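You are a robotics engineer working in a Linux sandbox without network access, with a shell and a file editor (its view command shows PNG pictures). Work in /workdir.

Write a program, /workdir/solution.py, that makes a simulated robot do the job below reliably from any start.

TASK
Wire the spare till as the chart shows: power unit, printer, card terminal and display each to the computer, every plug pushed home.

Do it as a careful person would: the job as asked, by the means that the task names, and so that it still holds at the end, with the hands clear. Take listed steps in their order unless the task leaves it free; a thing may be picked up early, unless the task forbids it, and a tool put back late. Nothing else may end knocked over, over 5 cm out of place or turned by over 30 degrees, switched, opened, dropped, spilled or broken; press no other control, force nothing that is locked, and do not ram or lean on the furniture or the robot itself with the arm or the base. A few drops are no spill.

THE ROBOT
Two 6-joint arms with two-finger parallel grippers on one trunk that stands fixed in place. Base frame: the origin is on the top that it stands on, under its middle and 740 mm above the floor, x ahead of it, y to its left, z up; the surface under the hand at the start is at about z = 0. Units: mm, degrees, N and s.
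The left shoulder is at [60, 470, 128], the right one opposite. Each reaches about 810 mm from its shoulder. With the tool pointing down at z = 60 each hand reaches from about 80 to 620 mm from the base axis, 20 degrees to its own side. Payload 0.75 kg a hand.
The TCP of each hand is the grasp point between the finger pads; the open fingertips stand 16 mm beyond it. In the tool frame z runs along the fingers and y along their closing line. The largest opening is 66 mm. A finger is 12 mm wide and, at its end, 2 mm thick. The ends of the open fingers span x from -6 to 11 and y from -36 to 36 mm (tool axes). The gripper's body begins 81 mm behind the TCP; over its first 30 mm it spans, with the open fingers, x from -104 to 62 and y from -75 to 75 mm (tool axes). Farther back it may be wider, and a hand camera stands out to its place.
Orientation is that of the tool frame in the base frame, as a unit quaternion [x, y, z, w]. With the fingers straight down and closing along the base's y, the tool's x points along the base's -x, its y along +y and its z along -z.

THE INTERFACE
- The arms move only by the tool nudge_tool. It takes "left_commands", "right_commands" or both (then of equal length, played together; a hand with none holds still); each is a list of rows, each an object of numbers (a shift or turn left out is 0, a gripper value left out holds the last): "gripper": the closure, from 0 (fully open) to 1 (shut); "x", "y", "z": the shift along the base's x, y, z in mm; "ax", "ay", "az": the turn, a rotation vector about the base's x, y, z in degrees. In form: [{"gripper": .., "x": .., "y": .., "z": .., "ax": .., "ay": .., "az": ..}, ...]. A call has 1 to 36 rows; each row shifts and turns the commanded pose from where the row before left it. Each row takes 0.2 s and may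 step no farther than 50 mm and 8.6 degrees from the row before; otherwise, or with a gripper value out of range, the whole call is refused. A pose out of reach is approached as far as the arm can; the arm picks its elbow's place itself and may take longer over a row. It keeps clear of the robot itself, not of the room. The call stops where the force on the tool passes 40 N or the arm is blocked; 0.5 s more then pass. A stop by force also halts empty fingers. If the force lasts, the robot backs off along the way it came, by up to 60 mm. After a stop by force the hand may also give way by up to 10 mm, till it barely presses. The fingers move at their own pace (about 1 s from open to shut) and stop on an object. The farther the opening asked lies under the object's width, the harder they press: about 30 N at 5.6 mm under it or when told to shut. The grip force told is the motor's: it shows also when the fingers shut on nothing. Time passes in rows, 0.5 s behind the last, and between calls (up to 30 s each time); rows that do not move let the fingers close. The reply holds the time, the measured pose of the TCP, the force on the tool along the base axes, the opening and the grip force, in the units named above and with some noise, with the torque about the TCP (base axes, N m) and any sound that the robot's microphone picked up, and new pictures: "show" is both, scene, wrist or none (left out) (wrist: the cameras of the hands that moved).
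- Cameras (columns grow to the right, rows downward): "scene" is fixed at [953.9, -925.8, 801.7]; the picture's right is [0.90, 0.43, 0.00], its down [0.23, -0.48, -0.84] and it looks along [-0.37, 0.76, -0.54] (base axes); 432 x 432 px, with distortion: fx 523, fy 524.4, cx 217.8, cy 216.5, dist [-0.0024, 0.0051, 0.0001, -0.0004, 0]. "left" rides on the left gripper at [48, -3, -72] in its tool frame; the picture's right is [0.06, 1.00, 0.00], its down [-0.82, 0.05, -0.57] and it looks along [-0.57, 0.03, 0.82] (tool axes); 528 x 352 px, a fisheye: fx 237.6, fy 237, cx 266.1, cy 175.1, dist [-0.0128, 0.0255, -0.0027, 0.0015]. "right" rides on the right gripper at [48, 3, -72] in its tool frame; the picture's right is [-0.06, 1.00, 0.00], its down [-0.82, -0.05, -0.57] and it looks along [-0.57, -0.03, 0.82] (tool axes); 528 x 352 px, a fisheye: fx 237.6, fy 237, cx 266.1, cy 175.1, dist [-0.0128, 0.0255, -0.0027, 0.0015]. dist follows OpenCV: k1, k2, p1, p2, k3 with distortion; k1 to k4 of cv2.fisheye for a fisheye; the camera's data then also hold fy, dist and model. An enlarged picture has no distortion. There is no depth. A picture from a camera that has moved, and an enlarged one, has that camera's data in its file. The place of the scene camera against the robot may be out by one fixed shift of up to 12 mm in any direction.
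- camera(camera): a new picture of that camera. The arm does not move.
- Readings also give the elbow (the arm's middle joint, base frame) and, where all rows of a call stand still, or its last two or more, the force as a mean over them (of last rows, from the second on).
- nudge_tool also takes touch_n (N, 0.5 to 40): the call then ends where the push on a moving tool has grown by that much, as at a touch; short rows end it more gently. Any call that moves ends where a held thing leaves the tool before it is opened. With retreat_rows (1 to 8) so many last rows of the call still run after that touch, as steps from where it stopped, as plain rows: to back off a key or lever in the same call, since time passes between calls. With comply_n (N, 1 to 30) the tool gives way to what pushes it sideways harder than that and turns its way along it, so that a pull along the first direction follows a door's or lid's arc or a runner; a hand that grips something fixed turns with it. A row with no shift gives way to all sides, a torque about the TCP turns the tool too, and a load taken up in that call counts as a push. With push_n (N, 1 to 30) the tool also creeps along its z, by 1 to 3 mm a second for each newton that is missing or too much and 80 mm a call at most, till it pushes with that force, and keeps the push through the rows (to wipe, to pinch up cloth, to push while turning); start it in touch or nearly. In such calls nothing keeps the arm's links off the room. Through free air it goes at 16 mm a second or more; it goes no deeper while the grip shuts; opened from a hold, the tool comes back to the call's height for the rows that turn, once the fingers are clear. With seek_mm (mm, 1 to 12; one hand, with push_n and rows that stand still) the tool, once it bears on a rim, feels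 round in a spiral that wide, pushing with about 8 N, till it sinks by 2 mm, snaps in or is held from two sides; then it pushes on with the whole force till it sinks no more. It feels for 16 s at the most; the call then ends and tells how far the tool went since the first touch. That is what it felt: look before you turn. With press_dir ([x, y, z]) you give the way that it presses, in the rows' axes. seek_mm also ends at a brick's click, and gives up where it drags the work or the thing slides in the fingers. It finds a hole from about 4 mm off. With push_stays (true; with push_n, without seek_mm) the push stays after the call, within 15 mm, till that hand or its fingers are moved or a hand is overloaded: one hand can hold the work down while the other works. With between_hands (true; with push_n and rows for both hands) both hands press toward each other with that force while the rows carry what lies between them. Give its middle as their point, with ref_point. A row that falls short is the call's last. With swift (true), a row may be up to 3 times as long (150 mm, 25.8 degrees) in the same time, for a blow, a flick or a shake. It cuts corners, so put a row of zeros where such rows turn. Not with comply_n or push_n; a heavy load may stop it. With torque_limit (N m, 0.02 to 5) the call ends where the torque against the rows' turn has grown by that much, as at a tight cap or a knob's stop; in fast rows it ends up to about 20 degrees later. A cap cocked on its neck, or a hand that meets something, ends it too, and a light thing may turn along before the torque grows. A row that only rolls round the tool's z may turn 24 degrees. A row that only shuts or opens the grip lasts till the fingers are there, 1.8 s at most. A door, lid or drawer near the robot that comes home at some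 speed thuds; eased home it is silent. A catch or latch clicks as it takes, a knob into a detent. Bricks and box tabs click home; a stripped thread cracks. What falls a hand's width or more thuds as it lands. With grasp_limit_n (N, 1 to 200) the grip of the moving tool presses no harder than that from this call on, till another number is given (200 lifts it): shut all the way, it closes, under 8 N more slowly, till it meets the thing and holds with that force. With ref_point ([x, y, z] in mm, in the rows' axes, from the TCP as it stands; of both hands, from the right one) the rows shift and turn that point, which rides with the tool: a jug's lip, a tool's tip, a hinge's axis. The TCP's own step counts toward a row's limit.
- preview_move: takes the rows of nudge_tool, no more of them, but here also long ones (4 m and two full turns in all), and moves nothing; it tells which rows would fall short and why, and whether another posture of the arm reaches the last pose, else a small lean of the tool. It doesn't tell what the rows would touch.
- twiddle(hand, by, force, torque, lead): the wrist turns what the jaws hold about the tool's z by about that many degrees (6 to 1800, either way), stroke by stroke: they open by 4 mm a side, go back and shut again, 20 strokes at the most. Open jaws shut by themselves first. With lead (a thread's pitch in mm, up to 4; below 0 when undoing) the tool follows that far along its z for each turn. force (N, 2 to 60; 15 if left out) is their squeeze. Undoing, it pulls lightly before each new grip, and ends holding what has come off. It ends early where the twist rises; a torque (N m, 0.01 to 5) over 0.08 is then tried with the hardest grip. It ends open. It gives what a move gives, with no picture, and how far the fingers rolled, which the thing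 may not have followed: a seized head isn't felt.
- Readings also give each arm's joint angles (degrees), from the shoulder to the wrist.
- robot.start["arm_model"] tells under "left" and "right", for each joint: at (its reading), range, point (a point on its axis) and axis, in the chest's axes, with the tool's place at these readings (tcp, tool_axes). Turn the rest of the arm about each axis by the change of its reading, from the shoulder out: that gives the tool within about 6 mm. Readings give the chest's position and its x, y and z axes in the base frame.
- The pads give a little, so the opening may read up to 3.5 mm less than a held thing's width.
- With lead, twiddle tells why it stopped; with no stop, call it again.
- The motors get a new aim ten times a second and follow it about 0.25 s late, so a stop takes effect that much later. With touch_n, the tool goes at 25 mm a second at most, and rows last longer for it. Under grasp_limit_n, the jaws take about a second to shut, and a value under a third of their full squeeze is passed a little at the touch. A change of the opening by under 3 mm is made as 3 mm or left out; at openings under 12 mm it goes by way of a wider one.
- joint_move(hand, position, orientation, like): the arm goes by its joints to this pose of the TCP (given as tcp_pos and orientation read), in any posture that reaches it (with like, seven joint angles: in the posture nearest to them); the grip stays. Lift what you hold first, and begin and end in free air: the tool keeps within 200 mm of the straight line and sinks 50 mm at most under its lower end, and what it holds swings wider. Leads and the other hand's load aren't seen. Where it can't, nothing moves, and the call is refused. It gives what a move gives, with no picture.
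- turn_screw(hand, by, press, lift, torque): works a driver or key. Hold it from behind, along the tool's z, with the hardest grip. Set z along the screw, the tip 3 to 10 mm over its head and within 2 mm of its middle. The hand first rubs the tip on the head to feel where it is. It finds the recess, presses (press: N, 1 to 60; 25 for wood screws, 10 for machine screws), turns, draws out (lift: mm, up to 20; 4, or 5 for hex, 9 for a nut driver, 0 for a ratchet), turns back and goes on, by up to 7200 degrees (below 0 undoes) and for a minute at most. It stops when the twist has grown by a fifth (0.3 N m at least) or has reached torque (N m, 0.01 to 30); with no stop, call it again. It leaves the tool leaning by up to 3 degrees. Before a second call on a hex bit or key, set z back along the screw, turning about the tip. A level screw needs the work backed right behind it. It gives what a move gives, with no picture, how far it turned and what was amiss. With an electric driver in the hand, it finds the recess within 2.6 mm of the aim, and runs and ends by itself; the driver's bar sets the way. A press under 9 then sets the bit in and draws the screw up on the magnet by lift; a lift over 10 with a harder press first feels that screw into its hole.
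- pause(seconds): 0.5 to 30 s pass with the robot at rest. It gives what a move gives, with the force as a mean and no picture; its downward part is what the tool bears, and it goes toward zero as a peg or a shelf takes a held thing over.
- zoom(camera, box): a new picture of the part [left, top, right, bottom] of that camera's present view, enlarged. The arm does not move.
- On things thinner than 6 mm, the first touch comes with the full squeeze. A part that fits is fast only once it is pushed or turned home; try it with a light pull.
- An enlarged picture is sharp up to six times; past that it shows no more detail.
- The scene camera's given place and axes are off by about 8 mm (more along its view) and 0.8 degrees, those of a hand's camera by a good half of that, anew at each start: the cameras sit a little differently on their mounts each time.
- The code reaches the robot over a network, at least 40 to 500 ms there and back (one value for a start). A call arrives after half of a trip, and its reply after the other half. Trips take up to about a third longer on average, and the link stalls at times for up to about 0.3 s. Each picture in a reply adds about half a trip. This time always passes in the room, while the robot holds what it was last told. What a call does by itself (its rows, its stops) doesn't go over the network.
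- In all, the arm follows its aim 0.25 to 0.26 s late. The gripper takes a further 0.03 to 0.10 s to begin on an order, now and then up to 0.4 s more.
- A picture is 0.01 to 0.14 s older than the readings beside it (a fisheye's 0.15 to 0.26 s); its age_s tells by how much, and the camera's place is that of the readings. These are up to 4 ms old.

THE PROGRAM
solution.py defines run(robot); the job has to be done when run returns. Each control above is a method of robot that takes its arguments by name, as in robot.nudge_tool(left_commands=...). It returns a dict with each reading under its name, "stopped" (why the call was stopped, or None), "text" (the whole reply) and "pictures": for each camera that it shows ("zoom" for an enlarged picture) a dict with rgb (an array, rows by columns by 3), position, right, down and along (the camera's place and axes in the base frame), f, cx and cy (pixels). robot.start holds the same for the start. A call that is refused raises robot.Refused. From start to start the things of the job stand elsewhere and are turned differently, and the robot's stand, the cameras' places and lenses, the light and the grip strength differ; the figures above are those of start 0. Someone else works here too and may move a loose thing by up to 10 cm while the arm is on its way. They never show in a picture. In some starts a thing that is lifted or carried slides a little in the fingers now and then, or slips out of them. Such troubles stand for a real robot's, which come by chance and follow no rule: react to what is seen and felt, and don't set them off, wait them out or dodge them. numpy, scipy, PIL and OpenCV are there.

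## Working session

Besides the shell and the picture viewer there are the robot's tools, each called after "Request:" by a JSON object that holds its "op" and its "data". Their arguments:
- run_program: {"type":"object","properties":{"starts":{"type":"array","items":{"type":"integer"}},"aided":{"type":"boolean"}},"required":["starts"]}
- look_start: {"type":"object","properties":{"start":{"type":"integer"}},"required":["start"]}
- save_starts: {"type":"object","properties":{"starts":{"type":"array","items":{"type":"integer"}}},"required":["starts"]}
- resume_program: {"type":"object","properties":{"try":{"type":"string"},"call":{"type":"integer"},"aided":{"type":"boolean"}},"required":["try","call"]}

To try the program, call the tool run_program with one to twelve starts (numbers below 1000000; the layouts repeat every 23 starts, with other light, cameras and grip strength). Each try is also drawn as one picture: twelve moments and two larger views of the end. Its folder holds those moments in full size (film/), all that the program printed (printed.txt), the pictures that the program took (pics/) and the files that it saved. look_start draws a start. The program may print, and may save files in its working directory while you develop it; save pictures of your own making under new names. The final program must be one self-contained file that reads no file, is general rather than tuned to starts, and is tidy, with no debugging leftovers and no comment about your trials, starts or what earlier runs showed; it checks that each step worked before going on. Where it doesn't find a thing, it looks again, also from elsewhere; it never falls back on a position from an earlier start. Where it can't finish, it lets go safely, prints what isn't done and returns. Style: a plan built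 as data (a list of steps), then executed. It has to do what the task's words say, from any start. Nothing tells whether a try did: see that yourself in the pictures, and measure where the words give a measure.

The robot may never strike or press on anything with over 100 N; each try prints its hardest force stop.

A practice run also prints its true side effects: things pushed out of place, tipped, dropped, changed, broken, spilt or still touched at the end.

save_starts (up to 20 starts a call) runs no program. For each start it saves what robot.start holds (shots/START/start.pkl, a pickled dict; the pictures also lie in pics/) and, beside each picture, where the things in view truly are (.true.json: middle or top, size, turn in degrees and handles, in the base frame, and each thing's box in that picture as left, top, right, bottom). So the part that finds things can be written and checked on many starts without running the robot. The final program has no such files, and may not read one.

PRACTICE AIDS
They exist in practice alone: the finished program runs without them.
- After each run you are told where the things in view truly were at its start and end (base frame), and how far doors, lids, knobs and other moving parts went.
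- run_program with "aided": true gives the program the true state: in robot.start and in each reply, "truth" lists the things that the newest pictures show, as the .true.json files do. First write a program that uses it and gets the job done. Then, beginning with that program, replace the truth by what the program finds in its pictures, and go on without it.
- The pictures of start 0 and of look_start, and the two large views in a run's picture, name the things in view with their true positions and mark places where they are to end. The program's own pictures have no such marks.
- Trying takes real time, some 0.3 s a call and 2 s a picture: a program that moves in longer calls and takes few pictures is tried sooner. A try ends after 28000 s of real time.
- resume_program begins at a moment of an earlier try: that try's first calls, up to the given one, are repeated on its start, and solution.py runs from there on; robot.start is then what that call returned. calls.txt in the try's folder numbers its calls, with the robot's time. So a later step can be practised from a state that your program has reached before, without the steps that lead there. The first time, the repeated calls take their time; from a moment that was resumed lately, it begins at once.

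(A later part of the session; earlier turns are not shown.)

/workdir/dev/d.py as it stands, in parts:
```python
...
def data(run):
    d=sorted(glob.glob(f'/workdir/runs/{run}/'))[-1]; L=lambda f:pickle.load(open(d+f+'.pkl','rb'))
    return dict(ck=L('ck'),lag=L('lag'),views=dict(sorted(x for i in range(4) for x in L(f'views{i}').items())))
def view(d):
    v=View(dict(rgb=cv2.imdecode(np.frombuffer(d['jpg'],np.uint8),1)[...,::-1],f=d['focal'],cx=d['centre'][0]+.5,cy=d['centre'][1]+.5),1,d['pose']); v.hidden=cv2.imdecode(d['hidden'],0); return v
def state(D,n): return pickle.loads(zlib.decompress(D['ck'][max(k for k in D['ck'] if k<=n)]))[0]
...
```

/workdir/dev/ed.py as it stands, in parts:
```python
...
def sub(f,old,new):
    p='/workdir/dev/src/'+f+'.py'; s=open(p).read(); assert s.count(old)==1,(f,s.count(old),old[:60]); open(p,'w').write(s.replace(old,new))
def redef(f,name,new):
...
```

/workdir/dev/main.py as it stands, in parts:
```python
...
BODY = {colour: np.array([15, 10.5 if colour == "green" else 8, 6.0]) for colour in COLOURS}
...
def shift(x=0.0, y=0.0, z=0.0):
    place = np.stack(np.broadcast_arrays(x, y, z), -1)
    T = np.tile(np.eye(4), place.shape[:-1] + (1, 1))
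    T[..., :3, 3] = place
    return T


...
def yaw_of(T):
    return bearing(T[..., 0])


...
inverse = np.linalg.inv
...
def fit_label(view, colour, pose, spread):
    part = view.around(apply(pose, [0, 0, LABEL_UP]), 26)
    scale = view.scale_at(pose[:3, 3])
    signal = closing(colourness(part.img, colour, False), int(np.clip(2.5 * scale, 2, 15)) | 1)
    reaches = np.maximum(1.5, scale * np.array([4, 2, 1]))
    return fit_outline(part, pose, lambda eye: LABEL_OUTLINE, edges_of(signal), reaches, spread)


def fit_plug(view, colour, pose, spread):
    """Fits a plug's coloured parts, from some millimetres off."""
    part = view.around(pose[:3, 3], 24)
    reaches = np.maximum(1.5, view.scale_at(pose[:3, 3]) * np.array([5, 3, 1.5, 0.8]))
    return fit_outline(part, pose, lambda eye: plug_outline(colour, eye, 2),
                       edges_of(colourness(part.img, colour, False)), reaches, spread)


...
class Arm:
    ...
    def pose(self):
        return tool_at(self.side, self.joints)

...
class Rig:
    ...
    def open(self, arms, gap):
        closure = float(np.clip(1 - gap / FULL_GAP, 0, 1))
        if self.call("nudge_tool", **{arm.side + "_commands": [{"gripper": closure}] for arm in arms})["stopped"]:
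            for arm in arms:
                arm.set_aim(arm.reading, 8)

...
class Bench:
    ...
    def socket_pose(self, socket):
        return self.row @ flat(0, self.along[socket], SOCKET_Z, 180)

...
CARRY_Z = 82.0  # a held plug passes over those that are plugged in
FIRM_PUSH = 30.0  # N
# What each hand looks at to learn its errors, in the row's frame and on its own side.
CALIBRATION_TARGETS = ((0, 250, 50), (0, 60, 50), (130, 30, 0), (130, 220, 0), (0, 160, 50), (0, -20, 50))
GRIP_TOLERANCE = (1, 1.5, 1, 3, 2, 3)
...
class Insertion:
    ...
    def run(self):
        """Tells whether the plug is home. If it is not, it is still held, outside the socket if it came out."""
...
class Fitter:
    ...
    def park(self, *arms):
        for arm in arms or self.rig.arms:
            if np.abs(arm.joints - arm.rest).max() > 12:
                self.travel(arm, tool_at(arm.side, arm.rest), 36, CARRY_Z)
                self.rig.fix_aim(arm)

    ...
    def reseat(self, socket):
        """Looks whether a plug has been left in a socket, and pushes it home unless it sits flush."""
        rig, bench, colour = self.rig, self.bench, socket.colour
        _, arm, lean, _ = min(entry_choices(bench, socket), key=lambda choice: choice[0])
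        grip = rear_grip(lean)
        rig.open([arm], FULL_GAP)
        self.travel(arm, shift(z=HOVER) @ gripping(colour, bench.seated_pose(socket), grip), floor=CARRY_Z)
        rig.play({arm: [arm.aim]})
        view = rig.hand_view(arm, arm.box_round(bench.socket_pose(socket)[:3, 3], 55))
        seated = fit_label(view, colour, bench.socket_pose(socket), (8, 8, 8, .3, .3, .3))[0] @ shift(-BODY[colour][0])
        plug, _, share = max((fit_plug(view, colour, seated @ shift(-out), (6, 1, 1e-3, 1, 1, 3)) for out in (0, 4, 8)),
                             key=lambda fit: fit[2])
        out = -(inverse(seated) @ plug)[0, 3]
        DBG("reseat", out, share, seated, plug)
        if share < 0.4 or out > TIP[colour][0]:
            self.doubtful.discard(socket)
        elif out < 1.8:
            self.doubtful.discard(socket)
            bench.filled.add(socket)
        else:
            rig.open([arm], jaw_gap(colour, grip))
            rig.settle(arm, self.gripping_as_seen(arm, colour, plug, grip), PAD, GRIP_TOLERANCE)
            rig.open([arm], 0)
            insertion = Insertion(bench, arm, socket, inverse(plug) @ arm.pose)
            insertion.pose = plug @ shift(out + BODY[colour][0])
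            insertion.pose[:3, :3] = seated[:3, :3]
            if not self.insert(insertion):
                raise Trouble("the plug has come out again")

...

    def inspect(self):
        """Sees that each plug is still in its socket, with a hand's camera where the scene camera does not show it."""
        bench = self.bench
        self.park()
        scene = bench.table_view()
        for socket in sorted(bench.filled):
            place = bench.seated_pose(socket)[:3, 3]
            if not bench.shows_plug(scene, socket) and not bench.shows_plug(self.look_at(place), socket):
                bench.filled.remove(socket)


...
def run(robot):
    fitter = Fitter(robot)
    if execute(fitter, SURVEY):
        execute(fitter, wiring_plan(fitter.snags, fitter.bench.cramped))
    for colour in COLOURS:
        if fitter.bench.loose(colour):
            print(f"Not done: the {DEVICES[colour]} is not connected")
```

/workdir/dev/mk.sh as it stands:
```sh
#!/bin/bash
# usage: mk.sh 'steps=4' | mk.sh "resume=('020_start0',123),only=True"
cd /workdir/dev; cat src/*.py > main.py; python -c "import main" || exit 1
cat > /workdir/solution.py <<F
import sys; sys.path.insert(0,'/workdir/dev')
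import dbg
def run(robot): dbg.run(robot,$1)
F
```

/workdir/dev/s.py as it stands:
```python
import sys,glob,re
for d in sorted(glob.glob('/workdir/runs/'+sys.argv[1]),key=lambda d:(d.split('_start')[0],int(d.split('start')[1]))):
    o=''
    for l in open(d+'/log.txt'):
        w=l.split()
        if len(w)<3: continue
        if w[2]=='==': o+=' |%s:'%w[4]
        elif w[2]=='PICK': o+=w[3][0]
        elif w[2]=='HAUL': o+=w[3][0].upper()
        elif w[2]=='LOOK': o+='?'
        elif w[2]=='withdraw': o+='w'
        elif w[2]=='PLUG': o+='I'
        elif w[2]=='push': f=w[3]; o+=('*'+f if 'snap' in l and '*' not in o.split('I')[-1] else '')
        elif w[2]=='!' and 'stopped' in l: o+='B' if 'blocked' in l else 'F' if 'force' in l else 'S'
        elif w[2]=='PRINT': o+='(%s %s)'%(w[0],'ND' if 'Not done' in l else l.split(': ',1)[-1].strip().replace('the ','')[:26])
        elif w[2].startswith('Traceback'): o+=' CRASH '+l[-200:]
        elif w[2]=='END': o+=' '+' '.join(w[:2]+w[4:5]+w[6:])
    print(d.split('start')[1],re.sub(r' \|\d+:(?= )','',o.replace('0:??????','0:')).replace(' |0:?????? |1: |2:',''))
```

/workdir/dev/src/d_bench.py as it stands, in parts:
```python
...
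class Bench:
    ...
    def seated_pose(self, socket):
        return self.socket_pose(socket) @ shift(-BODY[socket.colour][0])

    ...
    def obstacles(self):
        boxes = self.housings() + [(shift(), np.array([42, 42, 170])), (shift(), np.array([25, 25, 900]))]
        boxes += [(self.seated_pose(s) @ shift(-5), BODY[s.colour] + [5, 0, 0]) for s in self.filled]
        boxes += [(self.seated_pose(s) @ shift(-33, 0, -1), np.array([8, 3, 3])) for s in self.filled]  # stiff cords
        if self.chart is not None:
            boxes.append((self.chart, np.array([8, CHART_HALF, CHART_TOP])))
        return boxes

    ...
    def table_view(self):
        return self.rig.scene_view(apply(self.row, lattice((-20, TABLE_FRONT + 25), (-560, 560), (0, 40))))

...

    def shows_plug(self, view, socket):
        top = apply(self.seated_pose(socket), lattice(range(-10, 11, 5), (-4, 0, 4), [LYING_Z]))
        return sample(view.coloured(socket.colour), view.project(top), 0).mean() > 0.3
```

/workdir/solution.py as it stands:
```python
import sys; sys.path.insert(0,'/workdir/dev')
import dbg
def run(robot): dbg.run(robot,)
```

```bash
cd /workdir/dev && cat > t8.py <<'E'
from d import *
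from multiprocessing import Pool
M.DBG=lambda *a:None
def measure(b,v,s):
    c=s.colour
    lab,sh,_=fit_label(v,c,b.socket_pose(s),(8,8,8,.3,.3,.3))
    seated=lab@shift(-BODY[c][0])
    plug,vis,share=max((fit_plug(v,c,seated@shift(-o),(6,1,1e-3,1,1,3)) for o in (0,4,8)),key=lambda f:f[2])
    l=inverse(seated)@plug
    return -l[0,3],l[1,3],yaw_of(l),share,sh
def one(run):
    try:
        D=data(run.split('/')[-1])
        b=state(D,1e9).bench
        n=max(n for n,d in D['views'].items() if d['name']=='scene'); v=view(D['views'][n])
        return [(run.split('/')[-1],s,measure(b,v,s)) for s in sorted(b.filled)]
    except Exception as e: return []
R=sum(Pool(8).map(one,sorted(glob.glob('/workdir/runs/'+sys.argv[1]))),[])
a=np.array([r[2] for r in R]); print(len(a),np.percentile(a,[1,5,50,95,99],axis=0))
for r in R:
    if abs(r[2][0])>1.2 or r[2][3]<.5: print(r[0],*r[1],np.array(r[2]))
E
nproc; python t8.py '0[4-6]*'
```

```text
2
558 [[-1.04 -2.17 -4.26  0.58  0.44]
 [-0.63 -0.98 -3.08  0.62  0.6 ]
 [ 0.05  0.03 -0.1   0.77  0.82]
 [ 1.09  0.82  4.12  0.89  0.95]
 [ 1.55  1.56  5.07  0.92  0.97]]
045_start200 green display [ 1.49  0.87 -3.11  0.66  0.72]
046_start202 green computer [ 1.54 -1.3   1.43  0.74  0.78]
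046_start211 blue computer [ 1.54  1.37 -4.4   0.72  0.65]
046_start211 green computer [-1.22 -2.24  1.78  0.66  0.4 ]
049_start215 green computer [ 1.49  0.12 -1.77  0.81  0.93]
049_start225 green computer [ 1.22 -0.49  1.28  0.75  0.88]
055_start227 blue printer [1.22 0.18 3.67 0.74 0.78]
055_start227 green computer [ 1.51 -0.51  2.59  0.82  0.78]
055_start229 green computer [ 1.38 -0.88  0.84  0.74  0.75]
055_start237 green computer [ 1.56  0.33 -2.29  0.71  0.8 ]
055_start238 green computer [ 1.2  -0.27  1.79  0.62  0.78]
055_start238 red power unit [-2.93 -1.9   1.61  0.59  0.47]
055_start247 red power unit [ 1.49 -0.9   3.14  0.78  0.78]
056_start239 red computer [ 1.52 -0.28  1.65  0.74  0.65]
056_start240 red computer [ 1.66 -2.12  2.78  0.83  0.72]
058_start240 blue computer [-1.23  2.67  2.88  0.61  0.95]
058_start240 green computer [ 1.57 -1.73  1.69  0.89  0.93]
058_start240 red power unit [ 1.3  -2.49  7.6   0.89  0.75]
058_start250 red computer [1.83 0.03 0.77 0.75 0.78]
058_start255 red power unit [ 1.37 -4.93  3.31  0.75  0.45]
058_start256 green computer [ 1.94 -0.42  0.58  0.75  0.9 ]
058_start256 red power unit [ 1.34 -0.85  4.12  0.76  0.78]
067_start1009 red power unit [ 1.22 -0.15  1.4   0.79  0.88]
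067_start280 blue computer [ 3.87 -0.28  0.25  0.75  0.8 ]
```

```bash
cd /workdir/dev && cat ed.py hooks.py && cat > e.py <<'E'
from ed import *
sub('d_bench','''        boxes += [(self.seated_pose(s) @ shift(-33, 0, -1), np.array([8, 3, 3])) for s in self.filled]  # stiff cords
''','')
redef('d_bench','shows_plug','''    def see_seat(self, view, socket):
        """How far a plug stands out of its socket, which is infinite if none shows there, and the plug's pose."""
        colour = socket.colour
        seated = fit_label(view, colour, self.socket_pose(socket), (8, 8, 8, .3, .3, .3))[0] @ shift(-BODY[colour][0])
        plug, _, share = max((fit_plug(view, colour, seated @ shift(-out), (6, 1, 1e-3, 1, 1, 3)) for out in (0, 4, 8)),
                             key=lambda fit: fit[2])
        DBG("seat", socket, inverse(seated) @ plug, share)
        return -(inverse(seated) @ plug)[0, 3] if share > 0.4 else np.inf, plug
''')
sub('f_job','''        seated = fit_label(view, colour, bench.socket_pose(socket), (8, 8, 8, .3, .3, .3))[0] @ shift(-BODY[colour][0])
        plug, _, share = max((fit_plug(view, colour, seated @ shift(-out), (6, 1, 1e-3, 1, 1, 3)) for out in (0, 4, 8)),
                             key=lambda fit: fit[2])
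        out = -(inverse(seated) @ plug)[0, 3]
        DBG("reseat", out, share, seated, plug)
        if share < 0.4 or out > TIP[colour][0]:
''','''        out, plug = bench.see_seat(view, socket)
        if out > TIP[colour][0]:
''')
sub('f_job',"insertion.pose[:3, :3] = seated[:3, :3]","insertion.pose[:3, :3] = bench.socket_pose(socket)[:3, :3]")
redef('f_job','inspect','''    def inspect(self):
        """Sees that each plug still sits flush. If the scene camera leaves a doubt, it gets a closer look later."""
        self.park()
        scene = self.bench.table_view()
        self.doubtful |= {socket for socket in self.bench.filled if self.bench.see_seat(scene, socket)[0] > DOUBT}
        self.bench.filled -= self.doubtful
''')
sub('f_job','FIRM_PUSH = 30.0  # N\n','FIRM_PUSH = 30.0  # N\nDOUBT = -9\n')
E
python e.py; tail -12 src/d_bench.py; grep -n "CK step\|STEP" ../runs/067_start280/log.txt | tail -16; sed -n 880,892p ../runs/067_start280/calls.txt
```

```text
import re
def sub(f,old,new):
    p='/workdir/dev/src/'+f+'.py'; s=open(p).read(); assert s.count(old)==1,(f,s.count(old),old[:60]); open(p,'w').write(s.replace(old,new))
def redef(f,name,new):
    "replace a whole def (method or function)"
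    p='/workdir/dev/src/'+f+'.py'; L=open(p).read().split('\n'); I=[i for i,l in enumerate(L) if re.match(r'(    )?def '+re.escape(name)+r'[(,)]',l)]; assert len(I)==1,(name,I); i=I[0]
    ind=len(L[i])-len(L[i].lstrip()); j=i+1
    while j<len(L) and (not L[j].strip() or len(L[j])-len(L[j].lstrip())>ind): j+=1
    k=j
    while not L[k-1].strip(): k-=1
    L[i:(k if new.strip() else j)]=new.strip('\n').split('\n') if new.strip() else []; open(p,'w').write('\n'.join(L))
xyy=lambda p:np.r_[p[:2,3],M.yaw_of(p)%360].round()
hook(M,'refine_plug',after=lambda r,*a:log('  plugfit',r))
hook(M,'fit_socket',after=lambda r,*a:log('  socketfit',r))
hook(M,'fit_mount',after=lambda r,m,s:log('  mount',M.untwist(M.inverse(m)@r)))
hook(M.Bench,'calibrate',after=lambda r,b:log('  cal',len(b.sightings),b.errors[:18],np.r_[b.row[:2,3],M.yaw_of(b.row)],np.array([y for s,y in b.along.items() if s.device!='computer'])))
hook(M.Bench,'note_leads',after=lambda r,b,v,c,s:log('  survey',c,[xyy(p) for p in b.plugs],[len(x) for x in b.cords.values()]))
hook(M.Fitter,'locate_chart',after=lambda r,f,*a:log('  chart',f.bench.chart))
hook(M.Fitter,'find_lead',after=lambda r,f,c,*a:checkpoint('step'))
hook(M.Fitter,'look_at',before=lambda f,t,*a:log('LOOK',t))
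hook(M.Fitter,'pick',before=lambda f,arm,c,p,g:log('PICK',arm,c,xyy(p),np.array(g)))
hook(M.Fitter,'haul',before=lambda f,c,h:log('HAUL',h.pinch.arm,c,h.cost,h.pinch.cost,h.pinch.spot[:2],np.array(h.pinch[3:6]),'to','TUG' if h.lay is None else xyy(h.lay),h.final))
hook(M,'see_hold',after=lambda r,rig,arm,c,*a:log('  hold',holdfmt(r),'gap',arm.gap,truth(c)))
hook(M.Fitter,'put_down',before=lambda f,arm,t:log('PUT',arm,t))
hook(M.Fitter,'plug_in',before=lambda f,arm,s,h:(log('PLUG',arm,s),checkpoint('plug_in',arm,s,h)))
hook(M.Insertion,'withdraw',after=lambda r,i:log('withdraw',r,i.place))
        return snag

    def see_seat(self, view, socket):
        """How far a plug stands out of its socket, which is infinite if none shows there, and the plug's pose."""
        colour = socket.colour
        seated = fit_label(view, colour, self.socket_pose(socket), (8, 8, 8, .3, .3, .3))[0] @ shift(-BODY[colour][0])
        plug, _, share = max((fit_plug(view, colour, seated @ shift(-out), (6, 1, 1e-3, 1, 1, 3)) for out in (0, 4, 8)),
                             key=lambda fit: fit[2])
        DBG("seat", socket, inverse(seated) @ plug, share)
        return -(inverse(seated) @ plug)[0, 3] if share > 0.4 else np.inf, plug


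325:802 t1374 CK step
356:851 t1444 CK step
382:886 t1498 == STEP 14 inspect the plugs
383:886 t1498 CK step
384:897 t1509 == STEP 15 finish connecting the power unit
385:897 t1509 CK step
386:897 t1509 == STEP 16 finish connecting the printer
387:897 t1509 CK step
388:897 t1509 == STEP 17 finish connecting the card terminal
389:897 t1509 CK step
390:897 t1509 == STEP 18 finish connecting the display
391:897 t1509 CK step
392:897 t1509 == STEP 19 put the chart back
393:897 t1509 CK step
398:920 t1553 == STEP 20 clear the hands
399:920 t1553 CK step
880 1489.4 s nudge_tool
881 1490.6 s nudge_tool
882 1492.3 s nudge_tool
883 1494.1 s nudge_tool
884 1495.3 s nudge_tool
885 1496.4 s nudge_tool
886 1498.4 s nudge_tool
887 1506.3 s nudge_tool
888 1507.9 s nudge_tool
889 1508.8 s joint_move
890 1509.2 s zoom
891 1509.5 s zoom
892 1509.9 s zoom
```

```bash
cd /workdir/dev && ./mk.sh "resume=('067_start280',886)"
```

```text
(no output)
```

Request:
{"op": "resume_program", "data": {"try": "067_start280", "call": 886, "aided": true}}

```text
start 280: the program ran to its end; ended at 1742 s after 138 calls; force stops 1, the hardest at 40 N; side effects: none; picture: runs/068_start280/film.png
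truly, at the start (base frame, mm): red lead middle [465.0, 234.0, 3.0]; red plug middle [519.0, 116.0, 6.0], turned -160.0 degrees; red plug middle [474.0, 100.0, 6.0], turned -160.0 degrees; blue lead middle [564.0, 105.0, 3.0]; blue plug middle [623.0, -11.0, 6.0], turned -159.0 degrees; blue plug middle [578.0, -28.0, 6.0], turned -159.0 degrees; yellow lead middle [470.0, -319.0, 3.0]; yellow plug middle [535.0, -208.0, 6.0], turned -29.0 degrees; yellow plug middle [494.0, -184.0, 6.0], turned -29.0 degrees; green lead middle [616.0, -306.0, 3.0]; green plug middle [636.0, -176.0, 6.0], turned 2.0 degrees; green plug middle [588.0, -177.0, 6.0], turned 2.0 degrees; wiring chart middle [127.0, -69.0, 210.0], turned 92.0 degrees
truly, at the end (base frame, mm): red lead middle [557.0, -247.0, 17.0]; red plug middle [441.0, -360.0, 35.0], turned 91.0 degrees; red plug middle [440.0, -128.0, 36.0], turned 90.0 degrees; blue lead middle [563.0, -173.0, 15.0]; blue plug middle [441.0, -245.0, 36.0], turned 91.0 degrees; blue plug middle [441.0, -76.0, 36.0], turned 89.0 degrees; yellow lead middle [564.0, 64.0, 16.0]; yellow plug middle [439.0, 130.0, 36.0], turned 90.0 degrees; yellow plug middle [439.0, -24.0, 36.0], turned 90.0 degrees; green lead middle [559.0, 140.0, 18.0]; green plug middle [441.0, 250.0, 36.0], turned 90.0 degrees; green plug middle [441.0, 28.0, 36.0], turned 90.0 degrees
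```

```bash
cd /workdir/dev; cut -c1-200 ../runs/068_start280/log.txt
```

```text
886 t1498 == STEP 14 inspect the plugs
886 t1498 CK step
897 t1509 seat (green computer) [ 0.4 -0.1 -0. -2. 1.2 1.8] 0.85
897 t1509 seat (yellow card terminal) [-0.3 -0.3 -0. 0.1 0.8 1.6] 0.79
897 t1509 seat (yellow computer) [ 0.2 -0.3 -0. -1.6 1.7 2.7] 0.62
897 t1509 seat (red power unit) [-0.7 -1. -0. -4.2 0.8 5.9] 0.77
897 t1509 seat (green display) [-0.4 -0.2 -0. -0.1 -1. 0. ] 0.94
897 t1509 seat (blue printer) [ 0.1 -0.7 -0. -2.2 0.8 3. ] 0.71
897 t1509 seat (blue computer) [-3.7 -0.3 -0. -3.4 -0.1 1.8] 0.64
897 t1509 seat (red computer) [ 0.4 -0.2 -0. -3.4 1.8 3.9] 0.60
897 t1509 == STEP 15 finish connecting the power unit
897 t1509 CK step
902 t1527 seat (red power unit) [-0.8 -0.1 -0. 2.2 1.7 0.6] 0.83
908 t1535 seat (red computer) [-0. 0. -0. 0.9 2.1 -0.2] 0.91
908 t1535 == STEP 16 finish connecting the printer
908 t1535 CK step
912 t1540 seat (blue computer) [-3.6 2.1 -0. -0.6 0.6 -5.2] 0.60
916 t1547 push 12 [ 5.6 -0.6 -0. -0.2 -2.5 -0.1] [ 4.6 -10.2 2.7] steady
917 t1549 push 18 [ 6. -0.1 -0.4 -0.4 -2.6 -0.7] [25.5 5.6 2.1] steady
918 t1551 push 22 [ 7.3 0.4 0.1 -0.6 -2.6 -0.7] [26. 2.9 3. ] steady
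919 t1552 ! stopped in row 4 (right hand): the force on the tool passed its limit at 40 N (the readings are from after the stop); the commanded pose is now the measured one
925 t1561 withdraw False [ 4.6 -1.3 -0.3]
926 t1562 ! pop
926 t1562 push 8.00 [-0.1 0.7 -3.4 -0.3 -1.9 -1. ] [25.4 12.7 3.5] pop
927 t1563 withdraw True [-0.4 0.6 -4.4]
930 t1566 plugfit ([472.7 -74.3 30.8 -0.2 -8.3 179.7] 0.97 0.68)
930 t1566 hold [-9.7 0. 2.5 5.2 0.8 0.2] gap 14.80 ([ 441. -245. 36. -180. 92.] [ 470. -74. 31. -180. 100.])
932 t1568 plugfit ([475.6 -78. 26.2 0.4 -9.2 180. ] 0.96 0.68)
932 t1568 hold [-9.4 0.1 4.5 11.5 0.7 0.3] gap 14.80 ([ 441. -245. 36. -180. 92.] [ 473. -78. 27. -180. 95.])
933 t1568 socketfit ([ 429.1 -75.8 36. -0. 0.8 -179.9] 0.95)
935 t1571 plugfit ([470.2 -75.6 35.1 0.1 -8.1 180. ] 0.82 0.58)
935 t1571 hold [-9.4 0.1 4.5 11.7 0.7 0.3] gap 14.80 ([ 441. -245. 36. -180. 92.] [ 467. -76. 37. -180. 94.])
936 t1571 socketfit ([ 428.9 -75.7 35.4 -0. 1. -179.9] 0.99)
938 t1573 plugfit ([ 461.6 -75.5 35.6 -0.1 0.8 -179.8] 0.93 0.66)
938 t1573 hold [-9.6 0.1 3.9 9.4 0.8 0.2] gap 14.80 ([ 441. -245. 36. -180. 91.] [ 459. -76. 37. -180. 87.])
939 t1573 socketfit ([ 428.5 -75.8 35. -0. 1.1 -179.9] 0.92)
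940 t1575 near [-6.4 -1.2 1.8]
941 t1576 near [-3.9 0.7 1.3]
942 t1577 near [-0.2 0. 0.4]
943 t1579 near [-9.3 -0.2 1. ]
944 t1580 near [-6.5 -0.6 1.2]
945 t1581 near [-3.6 0.8 1.1]
946 t1582 near [-0.8 -0.4 0.6]
947 t1584 enter 0 [0.9 1. 0.7]
948 t1585 enter 3 [1.2 0.9 0.7]
949 t1586 enter 6 [2.5 0.5 0.6]
950 t1587 enter 9 [2.7 0.5 0.7]
951 t1589 push 12 [ 3.9 0.5 0.7 -0.7 -2.4 -0.5] [14.2 0.8 0.9] pop steady
952 t1591 ! snap
952 t1591 push 18 [ 9.1 0.4 0.9 -0.6 -2.9 -0.8] [15.5 -3.1 2.9] popsnap steady
961 t1602 seat (blue printer) [-0.3 0.1 -0. 0.2 1. 0.3] 0.88
961 t1602 == STEP 17 finish connecting the card terminal
961 t1602 CK step
970 t1628 seat (yellow card terminal) [-0.4 0. -0. 0.4 1. -0.4] 0.98
978 t1652 seat (yellow computer) [-0. -0.1 -0. 0.7 1. 0.3] 0.88
978 t1652 == STEP 18 finish connecting the display
978 t1652 CK step
986 t1678 seat (green computer) [-0. -0. -0. -0.3 0.7 0.3] 0.95
990 t1683 seat (green display) [-0.3 0.1 -0. -0.5 1. -0.2] 0.95
990 t1683 == STEP 19 put the chart back
990 t1683 CK step
998 t1695 chartfit [122.8 4.2 0.7 0. -0. 0.3] 0.73
998 t1695 chart [119.8 4.2 0. 0. 0. 0.3]
1016 t1736 chartfit [141.3 -72.3 1.1 0. -0. 2.3] 0.76
1016 t1736 chart [138.3 -72.5 0. 0. 0. 2.3]
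1016 t1736 == STEP 20 clear the hands
1016 t1736 CK step
1024 t1736 END real 213 cpu 10 filled 8
```

```bash
cd /workdir/dev && ./mk.sh ''
```

```text
(no output)
```

Request:
{"op": "run_program", "data": {"starts": [259,260,261,263,264,265,266,267,268,269,270,271], "aided": true}}

```text
start 259: the program ran to its end; ended at 1680 s after 922 calls; force stops 0; side effects: none; picture: runs/069_start259/film.png
truly, at the start (base frame, mm): red lead middle [465.0, 224.0, 3.0]; red plug middle [478.0, 93.0, 6.0], turned 175.0 degrees; red plug middle [430.0, 97.0, 6.0], turned 175.0 degrees; blue lead middle [497.0, 66.0, 3.0]; blue plug middle [452.0, 21.0, 6.0], turned -151.0 degrees; blue plug middle [410.0, -2.0, 6.0], turned -152.0 degrees; yellow lead middle [464.0, -264.0, 3.0]; yellow plug middle [454.0, -131.0, 6.0], turned 15.0 degrees; yellow plug middle [408.0, -142.0, 6.0], turned 14.0 degrees; green lead middle [422.0, -360.0, 4.0]; green plug middle [470.0, -242.0, 6.0], turned -1.0 degrees; green plug middle [402.0, -221.0, 6.0], turned 0.0 degrees; wiring chart middle [140.0, -137.0, 210.0], turned 96.0 degrees
truly, at the end (base frame, mm): red lead middle [507.0, -243.0, 16.0]; red plug middle [390.0, -360.0, 35.0], turned 91.0 degrees; red plug middle [391.0, -128.0, 35.0], turned 90.0 degrees; blue lead middle [471.0, -224.0, 16.0]; blue plug middle [391.0, -245.0, 36.0], turned 91.0 degrees; blue plug middle [391.0, -76.0, 36.0], turned 90.0 degrees; yellow lead middle [515.0, 51.0, 16.0]; yellow plug middle [389.0, 130.0, 36.0], turned 90.0 degrees; yellow plug middle [389.0, -24.0, 36.0], turned 90.0 degrees; green lead middle [509.0, 140.0, 18.0]; green plug middle [391.0, 250.0, 36.0], turned 90.0 degrees; green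 plug middle [391.0, 28.0, 36.0], turned 90.0 degrees

start 260: the program ran to its end; ended at 1555 s after 937 calls; force stops 1, the hardest at 40 N; side effects: none; picture: runs/069_start260/film.png
truly, at the start (base frame, mm): red lead middle [518.0, 170.0, 3.0]; red plug middle [517.0, 38.0, 6.0], turned 169.0 degrees; red plug middle [470.0, 47.0, 6.0], turned 169.0 degrees; blue lead middle [640.0, 242.0, 3.0]; blue plug middle [625.0, 111.0, 6.0], turned 163.0 degrees; blue plug middle [579.0, 125.0, 6.0], turned 163.0 degrees; yellow lead middle [488.0, -302.0, 3.0]; yellow plug middle [531.0, -175.0, 6.0], turned -8.0 degrees; yellow plug middle [483.0, -168.0, 6.0], turned -8.0 degrees; green lead middle [572.0, -192.0, 3.0]; green plug middle [620.0, -71.0, 6.0], turned -16.0 degrees; green plug middle [574.0, -58.0, 6.0], turned -16.0 degrees; wiring chart middle [174.0, -137.0, 210.0], turned 97.0 degrees
truly, at the end (base frame, mm): red lead middle [557.0, -245.0, 18.0]; red plug middle [440.0, -360.0, 35.0], turned 90.0 degrees; red plug middle [441.0, -128.0, 36.0], turned 89.0 degrees; blue lead middle [562.0, -162.0, 12.0]; blue plug middle [441.0, -244.0, 36.0], turned 91.0 degrees; blue plug middle [441.0, -77.0, 36.0], turned 87.0 degrees; yellow lead middle [565.0, 55.0, 17.0]; yellow plug middle [439.0, 130.0, 36.0], turned 90.0 degrees; yellow plug middle [439.0, -24.0, 36.0], turned 90.0 degrees; green lead middle [559.0, 143.0, 19.0]; green plug middle [441.0, 250.0, 36.0], turned 89.0 degrees; green plug middle [441.0, 28.0, 37.0], turned 91.0 degrees

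start 261: the program ran to its end; ended at 1587 s after 894 calls; force stops 0; side effects: none; picture: runs/069_start261/film.png
truly, at the start (base frame, mm): red lead middle [572.0, 209.0, 3.0]; red plug middle [518.0, 92.0, 6.0], turned 151.0 degrees; red plug middle [479.0, 113.0, 6.0], turned 144.0 degrees; blue lead middle [639.0, 193.0, 4.0]; blue plug middle [629.0, 61.0, 6.0], turned 167.0 degrees; blue plug middle [582.0, 74.0, 6.0], turned 164.0 degrees; yellow lead middle [553.0, -314.0, 3.0]; yellow plug middle [541.0, -181.0, 6.0], turned 16.0 degrees; yellow plug middle [495.0, -194.0, 6.0], turned 16.0 degrees; green lead middle [519.0, -186.0, 4.0]; green plug middle [583.0, -71.0, 6.0], turned -16.0 degrees; green plug middle [537.0, -58.0, 6.0], turned -16.0 degrees; wiring chart middle [135.0, -19.0, 210.0], turned 88.0 degrees
truly, at the end (base frame, mm): red lead middle [557.0, -245.0, 17.0]; red plug middle [441.0, -360.0, 36.0], turned 90.0 degrees; red plug middle [440.0, -128.0, 35.0], turned 90.0 degrees; blue lead middle [563.0, -160.0, 14.0]; blue plug middle [440.0, -245.0, 36.0], turned 90.0 degrees; blue plug middle [441.0, -76.0, 35.0], turned 90.0 degrees; yellow lead middle [564.0, 59.0, 16.0]; yellow plug middle [439.0, 130.0, 36.0], turned 90.0 degrees; yellow plug middle [439.0, -24.0, 36.0], turned 90.0 degrees; green lead middle [560.0, 137.0, 18.0]; green plug middle [441.0, 249.0, 35.0], turned 89.0 degrees; green plug middle [441.0, 28.0, 36.0], turned 90.0 degrees

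start 263: the program ran to its end; ended at 1418 s after 971 calls; force stops 0; side effects: none; picture: runs/069_start263/film.png
truly, at the start (base frame, mm): red lead middle [509.0, 74.0, 3.0]; red plug middle [547.0, -52.0, 6.0], turned -174.0 degrees; red plug middle [499.0, -58.0, 6.0], turned -174.0 degrees; blue lead middle [589.0, 242.0, 3.0]; blue plug middle [630.0, 116.0, 6.0], turned -173.0 degrees; blue plug middle [582.0, 110.0, 6.0], turned -173.0 degrees; yellow lead middle [497.0, -326.0, 3.0]; yellow plug middle [487.0, -193.0, 6.0], turned 15.0 degrees; yellow plug middle [440.0, -205.0, 6.0], turned 15.0 degrees; green lead middle [651.0, -328.0, 2.0]; green plug middle [623.0, -199.0, 6.0], turned 23.0 degrees; green plug middle [578.0, -218.0, 6.0], turned 23.0 degrees; wiring chart middle [168.0, -125.0, 210.0], turned 88.0 degrees
truly, at the end (base frame, mm): red lead middle [557.0, -245.0, 17.0]; red plug middle [440.0, -360.0, 36.0], turned 90.0 degrees; red plug middle [441.0, -128.0, 35.0], turned 90.0 degrees; blue lead middle [563.0, -161.0, 12.0]; blue plug middle [441.0, -245.0, 35.0], turned 91.0 degrees; blue plug middle [441.0, -76.0, 35.0], turned 90.0 degrees; yellow lead middle [565.0, 58.0, 16.0]; yellow plug middle [439.0, 130.0, 36.0], turned 89.0 degrees; yellow plug middle [439.0, -24.0, 36.0], turned 90.0 degrees; green lead middle [558.0, 139.0, 18.0]; green plug middle [441.0, 250.0, 36.0], turned 90.0 degrees; green plug middle [441.0, 28.0, 36.0], turned 90.0 degrees

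start 264: the program ran to its end; ended at 1571 s after 924 calls; force stops 0; side effects: none; picture: runs/069_start264/film.png
truly, at the start (base frame, mm): red lead middle [522.0, 113.0, 3.0]; red plug middle [536.0, -18.0, 6.0], turned 176.0 degrees; red plug middle [488.0, -14.0, 6.0], turned 176.0 degrees; blue lead middle [638.0, 184.0, 3.0]; blue plug middle [634.0, 52.0, 6.0], turned 168.0 degrees; blue plug middle [587.0, 62.0, 6.0], turned 168.0 degrees; yellow lead middle [477.0, -321.0, 3.0]; yellow plug middle [535.0, -201.0, 6.0], turned -16.0 degrees; yellow plug middle [489.0, -188.0, 6.0], turned -16.0 degrees; green lead middle [620.0, -283.0, 3.0]; green plug middle [641.0, -152.0, 6.0], turned 2.0 degrees; green plug middle [593.0, -154.0, 6.0], turned 2.0 degrees; wiring chart middle [149.0, 76.0, 210.0], turned 95.0 degrees
truly, at the end (base frame, mm): red lead middle [558.0, -244.0, 17.0]; red plug middle [441.0, -360.0, 35.0], turned 90.0 degrees; red plug middle [441.0, -128.0, 35.0], turned 91.0 degrees; blue lead middle [564.0, -160.0, 16.0]; blue plug middle [441.0, -245.0, 36.0], turned 90.0 degrees; blue plug middle [441.0, -76.0, 36.0], turned 90.0 degrees; yellow lead middle [565.0, 57.0, 16.0]; yellow plug middle [439.0, 130.0, 36.0], turned 90.0 degrees; yellow plug middle [439.0, -24.0, 36.0], turned 90.0 degrees; green lead middle [559.0, 140.0, 18.0]; green plug middle [441.0, 250.0, 36.0], turned 90.0 degrees; green plug middle [441.0, 28.0, 36.0], turned 90.0 degrees

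start 265: the program ran to its end; ended at 1422 s after 924 calls; force stops 0; side effects: none; picture: runs/069_start265/film.png
truly, at the start (base frame, mm): red lead middle [476.0, 182.0, 3.0]; red plug middle [532.0, 62.0, 6.0], turned -165.0 degrees; red plug middle [486.0, 50.0, 6.0], turned -165.0 degrees; blue lead middle [605.0, 179.0, 3.0]; blue plug middle [627.0, 49.0, 6.0], turned 179.0 degrees; blue plug middle [579.0, 49.0, 6.0], turned 179.0 degrees; yellow lead middle [481.0, -319.0, 3.0]; yellow plug middle [541.0, -199.0, 6.0], turned -16.0 degrees; yellow plug middle [494.0, -186.0, 6.0], turned -16.0 degrees; green lead middle [575.0, -162.0, 3.0]; green plug middle [543.0, -38.0, 6.0], turned 17.0 degrees; green plug middle [497.0, -53.0, 6.0], turned 17.0 degrees; wiring chart middle [154.0, 30.0, 210.0], turned 82.0 degrees
truly, at the end (base frame, mm): red lead middle [557.0, -245.0, 17.0]; red plug middle [441.0, -360.0, 36.0], turned 90.0 degrees; red plug middle [440.0, -128.0, 36.0], turned 90.0 degrees; blue lead middle [564.0, -161.0, 16.0]; blue plug middle [441.0, -245.0, 36.0], turned 90.0 degrees; blue plug middle [441.0, -76.0, 36.0], turned 89.0 degrees; yellow lead middle [565.0, 56.0, 17.0]; yellow plug middle [439.0, 130.0, 36.0], turned 90.0 degrees; yellow plug middle [439.0, -24.0, 36.0], turned 90.0 degrees; green lead middle [558.0, 146.0, 18.0]; green plug middle [441.0, 250.0, 36.0], turned 90.0 degrees; green plug middle [441.0, 28.0, 36.0], turned 90.0 degrees

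start 266: the program ran to its end; ended at 1374 s after 975 calls; force stops 2, the hardest at 40 N; side effects: none; picture: runs/069_start266/film.png
truly, at the start (base frame, mm): red lead middle [464.0, 74.0, 3.0]; red plug middle [526.0, -32.0, 6.0], turned -146.0 degrees; red plug middle [487.0, -59.0, 6.0], turned -146.0 degrees; blue lead middle [636.0, 173.0, 3.0]; blue plug middle [595.0, 48.0, 6.0], turned 152.0 degrees; blue plug middle [553.0, 71.0, 6.0], turned 152.0 degrees; yellow lead middle [522.0, -279.0, 3.0]; yellow plug middle [516.0, -146.0, 6.0], turned 13.0 degrees; yellow plug middle [468.0, -155.0, 6.0], turned 14.0 degrees; green lead middle [584.0, -371.0, 4.0]; green plug middle [621.0, -235.0, 6.0], turned -7.0 degrees; green plug middle [573.0, -250.0, 6.0], turned -12.0 degrees; wiring chart middle [150.0, -180.0, 210.0], turned 96.0 degrees
truly, at the end (base frame, mm): red lead middle [556.0, -252.0, 16.0]; red plug middle [442.0, -360.0, 35.0], turned 91.0 degrees; red plug middle [441.0, -128.0, 35.0], turned 90.0 degrees; blue lead middle [564.0, -162.0, 16.0]; blue plug middle [441.0, -245.0, 36.0], turned 90.0 degrees; blue plug middle [441.0, -76.0, 36.0], turned 90.0 degrees; yellow lead middle [565.0, 55.0, 16.0]; yellow plug middle [439.0, 130.0, 36.0], turned 89.0 degrees; yellow plug middle [439.0, -24.0, 36.0], turned 90.0 degrees; green lead middle [559.0, 138.0, 18.0]; green plug middle [441.0, 250.0, 36.0], turned 90.0 degrees; green plug middle [441.0, 28.0, 36.0], turned 91.0 degrees

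start 267: the program ran to its end; ended at 1675 s after 1016 calls; force stops 0; side effects: none; picture: runs/069_start267/film.png
truly, at the start (base frame, mm): red lead middle [464.0, 234.0, 3.0]; red plug middle [513.0, 122.0, 6.0], turned -153.0 degrees; red plug middle [470.0, 100.0, 6.0], turned -153.0 degrees; blue lead middle [553.0, 286.0, 3.0]; blue plug middle [606.0, 165.0, 6.0], turned -167.0 degrees; blue plug middle [559.0, 154.0, 6.0], turned -167.0 degrees; yellow lead middle [468.0, -149.0, 3.0]; yellow plug middle [533.0, -41.0, 6.0], turned -35.0 degrees; yellow plug middle [494.0, -14.0, 6.0], turned -35.0 degrees; green lead middle [593.0, -246.0, 3.0]; green plug middle [607.0, -114.0, 6.0], turned 5.0 degrees; green plug middle [559.0, -118.0, 6.0], turned 5.0 degrees; wiring chart middle [148.0, -89.0, 210.0], turned 87.0 degrees
truly, at the end (base frame, mm): red lead middle [556.0, -201.0, 16.0]; red plug middle [440.0, -310.0, 36.0], turned 90.0 degrees; red plug middle [440.0, -78.0, 36.0], turned 90.0 degrees; blue lead middle [564.0, -111.0, 18.0]; blue plug middle [441.0, -195.0, 36.0], turned 90.0 degrees; blue plug middle [441.0, -26.0, 36.0], turned 89.0 degrees; yellow lead middle [560.0, 128.0, 17.0]; yellow plug middle [439.0, 180.0, 36.0], turned 90.0 degrees; yellow plug middle [439.0, 26.0, 36.0], turned 90.0 degrees; green lead middle [558.0, 191.0, 20.0]; green plug middle [441.0, 300.0, 36.0], turned 90.0 degrees; green plug middle [441.0, 78.0, 36.0], turned 90.0 degrees

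start 268: the program ran to its end; ended at 1816 s after 1025 calls; force stops 0; side effects: none; picture: runs/069_start268/film.png
truly, at the start (base frame, mm): red lead middle [488.0, 125.0, 3.0]; red plug middle [523.0, -2.0, 6.0], turned -175.0 degrees; red plug middle [476.0, -6.0, 6.0], turned -175.0 degrees; blue lead middle [617.0, 144.0, 3.0]; blue plug middle [636.0, 13.0, 6.0], turned 178.0 degrees; blue plug middle [588.0, 15.0, 6.0], turned 178.0 degrees; yellow lead middle [455.0, -346.0, 3.0]; yellow plug middle [503.0, -233.0, 6.0], turned -30.0 degrees; yellow plug middle [461.0, -209.0, 6.0], turned -30.0 degrees; green lead middle [553.0, -212.0, 3.0]; green plug middle [519.0, -85.0, 6.0], turned 23.0 degrees; green plug middle [475.0, -104.0, 6.0], turned 23.0 degrees; wiring chart middle [168.0, -184.0, 210.0], turned 89.0 degrees
truly, at the end (base frame, mm): red lead middle [558.0, -295.0, 16.0]; red plug middle [441.0, -410.0, 35.0], turned 91.0 degrees; red plug middle [441.0, -178.0, 35.0], turned 90.0 degrees; blue lead middle [564.0, -212.0, 16.0]; blue plug middle [441.0, -295.0, 36.0], turned 90.0 degrees; blue plug middle [441.0, -126.0, 36.0], turned 90.0 degrees; yellow lead middle [563.0, 18.0, 16.0]; yellow plug middle [439.0, 80.0, 36.0], turned 89.0 degrees; yellow plug middle [439.0, -74.0, 36.0], turned 90.0 degrees; green lead middle [559.0, 90.0, 18.0]; green plug middle [441.0, 199.0, 35.0], turned 88.0 degrees; green plug middle [441.0, -22.0, 37.0], turned 89.0 degrees

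start 269: the program ran to its end; ended at 1756 s after 936 calls; force stops 0; side effects: none; picture: runs/069_start269/film.png
truly, at the start (base frame, mm): red lead middle [466.0, 160.0, 3.0]; red plug middle [474.0, 25.0, 6.0], turned 157.0 degrees; red plug middle [430.0, 44.0, 6.0], turned 157.0 degrees; blue lead middle [536.0, 302.0, 3.0]; blue plug middle [547.0, 171.0, 6.0], turned 174.0 degrees; blue plug middle [499.0, 176.0, 6.0], turned 174.0 degrees; yellow lead middle [436.0, -219.0, 3.0]; yellow plug middle [459.0, -87.0, 6.0], turned 0.0 degrees; yellow plug middle [411.0, -88.0, 6.0], turned 0.0 degrees; green lead middle [538.0, -179.0, 3.0]; green plug middle [562.0, -49.0, 6.0], turned 0.0 degrees; green plug middle [514.0, -49.0, 6.0], turned 0.0 degrees; wiring chart middle [139.0, 6.0, 210.0], turned 92.0 degrees
truly, at the end (base frame, mm): red lead middle [505.0, -182.0, 17.0]; red plug middle [391.0, -310.0, 36.0], turned 91.0 degrees; red plug middle [390.0, -78.0, 36.0], turned 90.0 degrees; blue lead middle [514.0, -109.0, 18.0]; blue plug middle [391.0, -195.0, 36.0], turned 90.0 degrees; blue plug middle [391.0, -26.0, 36.0], turned 89.0 degrees; yellow lead middle [515.0, 101.0, 16.0]; yellow plug middle [389.0, 180.0, 36.0], turned 90.0 degrees; yellow plug middle [389.0, 26.0, 36.0], turned 90.0 degrees; green lead middle [509.0, 190.0, 17.0]; green plug middle [391.0, 300.0, 36.0], turned 90.0 degrees; green plug middle [391.0, 78.0, 36.0], turned 90.0 degrees

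start 270: the program ran to its end; ended at 1804 s after 1009 calls; force stops 0; side effects: none; picture: runs/069_start270/film.png
truly, at the start (base frame, mm): red lead middle [474.0, 147.0, 3.0]; red plug middle [533.0, 29.0, 6.0], turned -164.0 degrees; red plug middle [487.0, 16.0, 6.0], turned -164.0 degrees; blue lead middle [671.0, 183.0, -1.0]; blue plug middle [629.0, 58.0, 6.0], turned 151.0 degrees; blue plug middle [587.0, 81.0, 6.0], turned 151.0 degrees; yellow lead middle [519.0, -315.0, 4.0]; yellow plug middle [526.0, -181.0, 6.0], turned 3.0 degrees; yellow plug middle [477.0, -188.0, 6.0], turned 10.0 degrees; green lead middle [532.0, -260.0, 3.0]; green plug middle [622.0, -165.0, 6.0], turned -34.0 degrees; green plug middle [583.0, -137.0, 6.0], turned -33.0 degrees; wiring chart middle [184.0, 61.0, 210.0], turned 75.0 degrees
truly, at the end (base frame, mm): red lead middle [554.0, -245.0, 21.0]; red plug middle [440.0, -360.0, 36.0], turned 90.0 degrees; red plug middle [441.0, -128.0, 35.0], turned 90.0 degrees; blue lead middle [564.0, -154.0, 16.0]; blue plug middle [441.0, -244.0, 35.0], turned 92.0 degrees; blue plug middle [441.0, -76.0, 36.0], turned 90.0 degrees; yellow lead middle [562.0, 53.0, 23.0]; yellow plug middle [439.0, -24.0, 36.0], turned -89.0 degrees; yellow plug middle [439.0, 130.0, 36.0], turned -90.0 degrees; green lead middle [559.0, 136.0, 20.0]; green plug middle [441.0, 250.0, 36.0], turned 90.0 degrees; green plug middle [441.0, 28.0, 36.0], turned 89.0 degrees

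start 271: the program ran to its end; ended at 1374 s after 914 calls; force stops 0; side effects: none; picture: runs/069_start271/film.png
truly, at the start (base frame, mm): red lead middle [502.0, 93.0, 3.0]; red plug middle [552.0, -36.0, 6.0], turned -169.0 degrees; red plug middle [501.0, -34.0, 6.0], turned -165.0 degrees; blue lead middle [514.0, 161.0, 4.0]; blue plug middle [596.0, 58.0, 6.0], turned -150.0 degrees; blue plug middle [554.0, 34.0, 6.0], turned -152.0 degrees; yellow lead middle [458.0, -282.0, 3.0]; yellow plug middle [501.0, -161.0, 6.0], turned -20.0 degrees; yellow plug middle [456.0, -145.0, 6.0], turned -20.0 degrees; green lead middle [614.0, -260.0, 3.0]; green plug middle [640.0, -130.0, 6.0], turned -1.0 degrees; green plug middle [592.0, -129.0, 6.0], turned -1.0 degrees; wiring chart middle [146.0, -140.0, 210.0], turned 94.0 degrees
truly, at the end (base frame, mm): red lead middle [557.0, -245.0, 16.0]; red plug middle [440.0, -360.0, 35.0], turned 90.0 degrees; red plug middle [441.0, -128.0, 35.0], turned 90.0 degrees; blue lead middle [564.0, -160.0, 15.0]; blue plug middle [441.0, -245.0, 36.0], turned 90.0 degrees; blue plug middle [441.0, -76.0, 35.0], turned 90.0 degrees; yellow lead middle [565.0, 64.0, 16.0]; yellow plug middle [439.0, 130.0, 36.0], turned 90.0 degrees; yellow plug middle [439.0, -24.0, 36.0], turned 90.0 degrees; green lead middle [559.0, 138.0, 16.0]; green plug middle [441.0, 250.0, 35.0], turned 90.0 degrees; green plug middle [441.0, 28.0, 35.0], turned 90.0 degrees
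```

```bash
cd /workdir/dev; python s.py '069*'; python - <<'E'
import glob,re,numpy as np
S,H=[],[]
for f in sorted(glob.glob('/workdir/runs/069*/log.txt')):
    L=[l for l in open(f) if ' seat ' in l]
    for i,l in enumerate(L):
        v=[float(x) for x in re.search(r'\[(.*)\]',l)[1].split()]+[float(l.split()[-1])]
        (S if i<8 else H).append(v)
        if abs(v[0])>1.0 or v[-1]<.55: print(f[14:26],'S' if i<8 else 'H',l.strip())
np.set_printoptions(precision=2,suppress=True)
for A in S,H: print(len(A)); print(np.percentile(A,[0,5,50,95,100],axis=0))
E
```

```text
259  |4:RL |5:RL |6:LR |7:rI*20.00rI*16.00 |8:LR |9:rI*16.00rI*20.00 |10:?L |11:rrI*18lI*12.00 |12:L |13:lI*16.00lI*18 922 t1670 2275 201 filled 8
260  |4:RL |5:RL |6:LR |7:rI*12.00rI*18 |8:LR |9:rI*20.00rI*12.00 |10:L |11:llI*12.00rIF |12:L |13:lI*16.00lI*18 937 t1549 2182 180 filled 8
261  |4:RL |5:RL |6:LR |7:rI*18rI*22.50 |8:LR |9:rI*12.00rI*16.00 |10:?L |11:lI*16.00lrI*18 |12:?L |13:lI*16.00lI*18 894 t1582 2182 173 filled 8
263  |4:RRL |5:RL |6:LR |7:rI*16.00rI*18 |8:LR |9:rI*20.00rI*12.00 |10:?L |11:lI*16.00lrI*18 |12:?L |13:lI*16.00lI*18 971 t1416 2110 180 filled 8
264  |4:RL |5:RL |6:LR |7:rI*18rI*16.00 |8:LR |9:rI*20.00rI*16.00 |10:L |11:lI*18lrI*18 |12:L |13:llI*16.00lI*18 924 t1564 2209 190 filled 8
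265  |4:RL |5:RL |6:LR |7:rI*22rI*12.00 |8:LR |9:rI*16.00rI*16.00 |10:?L |11:lI*12.00lrI*22 |12:L |13:lI*20.00lI*18 924 t1419 2096 181 filled 8
266  |4:RL |5:RL |6:LLR |7:rI*16.00rI*18 |8:LR |9:rI*20.00rI*16.00 |10:?L |11:lIFF*23.00lrI*12 |12:?L |13:lI*18lI*12.00 975 t1372 2112 187 filled 8
267  |4:RL |5:RL |6:LR |7:LR |8:rI*16.00rI*18 |9:R |10:rIrI*18rI*16.00 |11:??L |12:lI*22lI*16.00 |13:?L |14:llI*16.00lI*18 1016 t1669 2414 197 filled 8
268  |1:(77 chart does not stand where) |4:RL |5:RL |6:??LR |7:rI*16.00rI*12.00 |8:LR |9:rI*12.00rI*16.00 |10:??L |11:llI*18rI*18 |12:??L |13:llI*20.00rI*22 1025 t1809 2361 197 filled 8
269  |4:RL |5:RL |6:LR |7:LR |8:??rI*12.00rI*16.00 |9:R |10:??rI*18rI*16.00 |11:?L |12:lI*18lI*12.00 |13:?L |14:lI*16.00lI*16.00 936 t1746 2357 197 filled 8
270  |4:RL |5:R(159 cord is not where it was s)R(194 fingers did not get cord a)R(212 cord is not where it was s)R(228 cord is not where it was s)(231 ND) |6:LLR |7:rI*18rIw*16.00 |8:LR |9:rI*16.00rI*16.00 |10:RR |11:llI*16.00rI*12 |12:?L |13:lI*20.00lI*18 1009 t1796 2471 203 filled 8
271  |4:RL |5:RL |6:LR |7:rI*18rI*16.00 |8:LR |9:rI*12.00rI*20.00 |10:L |11:lrI*18lI*16.00 |12:L |13:lI*20.00lI*18 914 t1370 2064 176 filled 8
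069_start264 S 843 t1431 seat (red power unit) [-1.7 0.3 -0. -0.1 -1.3 -0.4] 0.99
069_start264 H 848 t1449 seat (red power unit) [-1.2 0. -0. 1.6 2. 0.1] 0.94
069_start265 S 837 t1264 seat (yellow card terminal) [ 0.2 -0.2 -0. 0.2 2.7 -3.2] 0.50
069_start266 S 894 t1254 seat (red power unit) [-1.7 -1.6 -0. -4.2 1.5 6.6] 0.83
069_start266 H 899 t1269 seat (red power unit) [-1.6 -0.2 -0. -1.9 1.7 0.5] 0.93
069_start268 S 930 t1616 seat (blue printer) [-0.4 -0.1 -0. -2.6 0.3 -0.9] 0.51
069_start268 S 930 t1616 seat (blue computer) [ 7.6 -0.1 -0. 0. 0.1 0.4] 0.41
96
[[-1.7  -1.6   0.   -5.6  -2.   -5.6   0.41]
 [-0.72 -0.83 -0.   -4.2  -0.3  -3.12  0.61]
 [ 0.    0.   -0.   -0.5   1.6   0.4   0.79]
 [ 0.62  0.62  0.    2.9   3.4   4.93  0.96]
 [ 7.6   1.3   0.    5.9   5.    6.6   0.99]]
96
[[-1.6  -0.5   0.   -2.   -0.6  -2.8   0.76]
 [-0.8  -0.2  -0.   -1.7   0.8  -0.72  0.82]
 [-0.1   0.1  -0.    0.1   1.6   0.05  0.9 ]
 [ 0.1   0.43  0.    1.9   2.52  0.7   0.95]
 [ 0.3   1.1   0.    3.3   2.9   1.2   0.98]]
```

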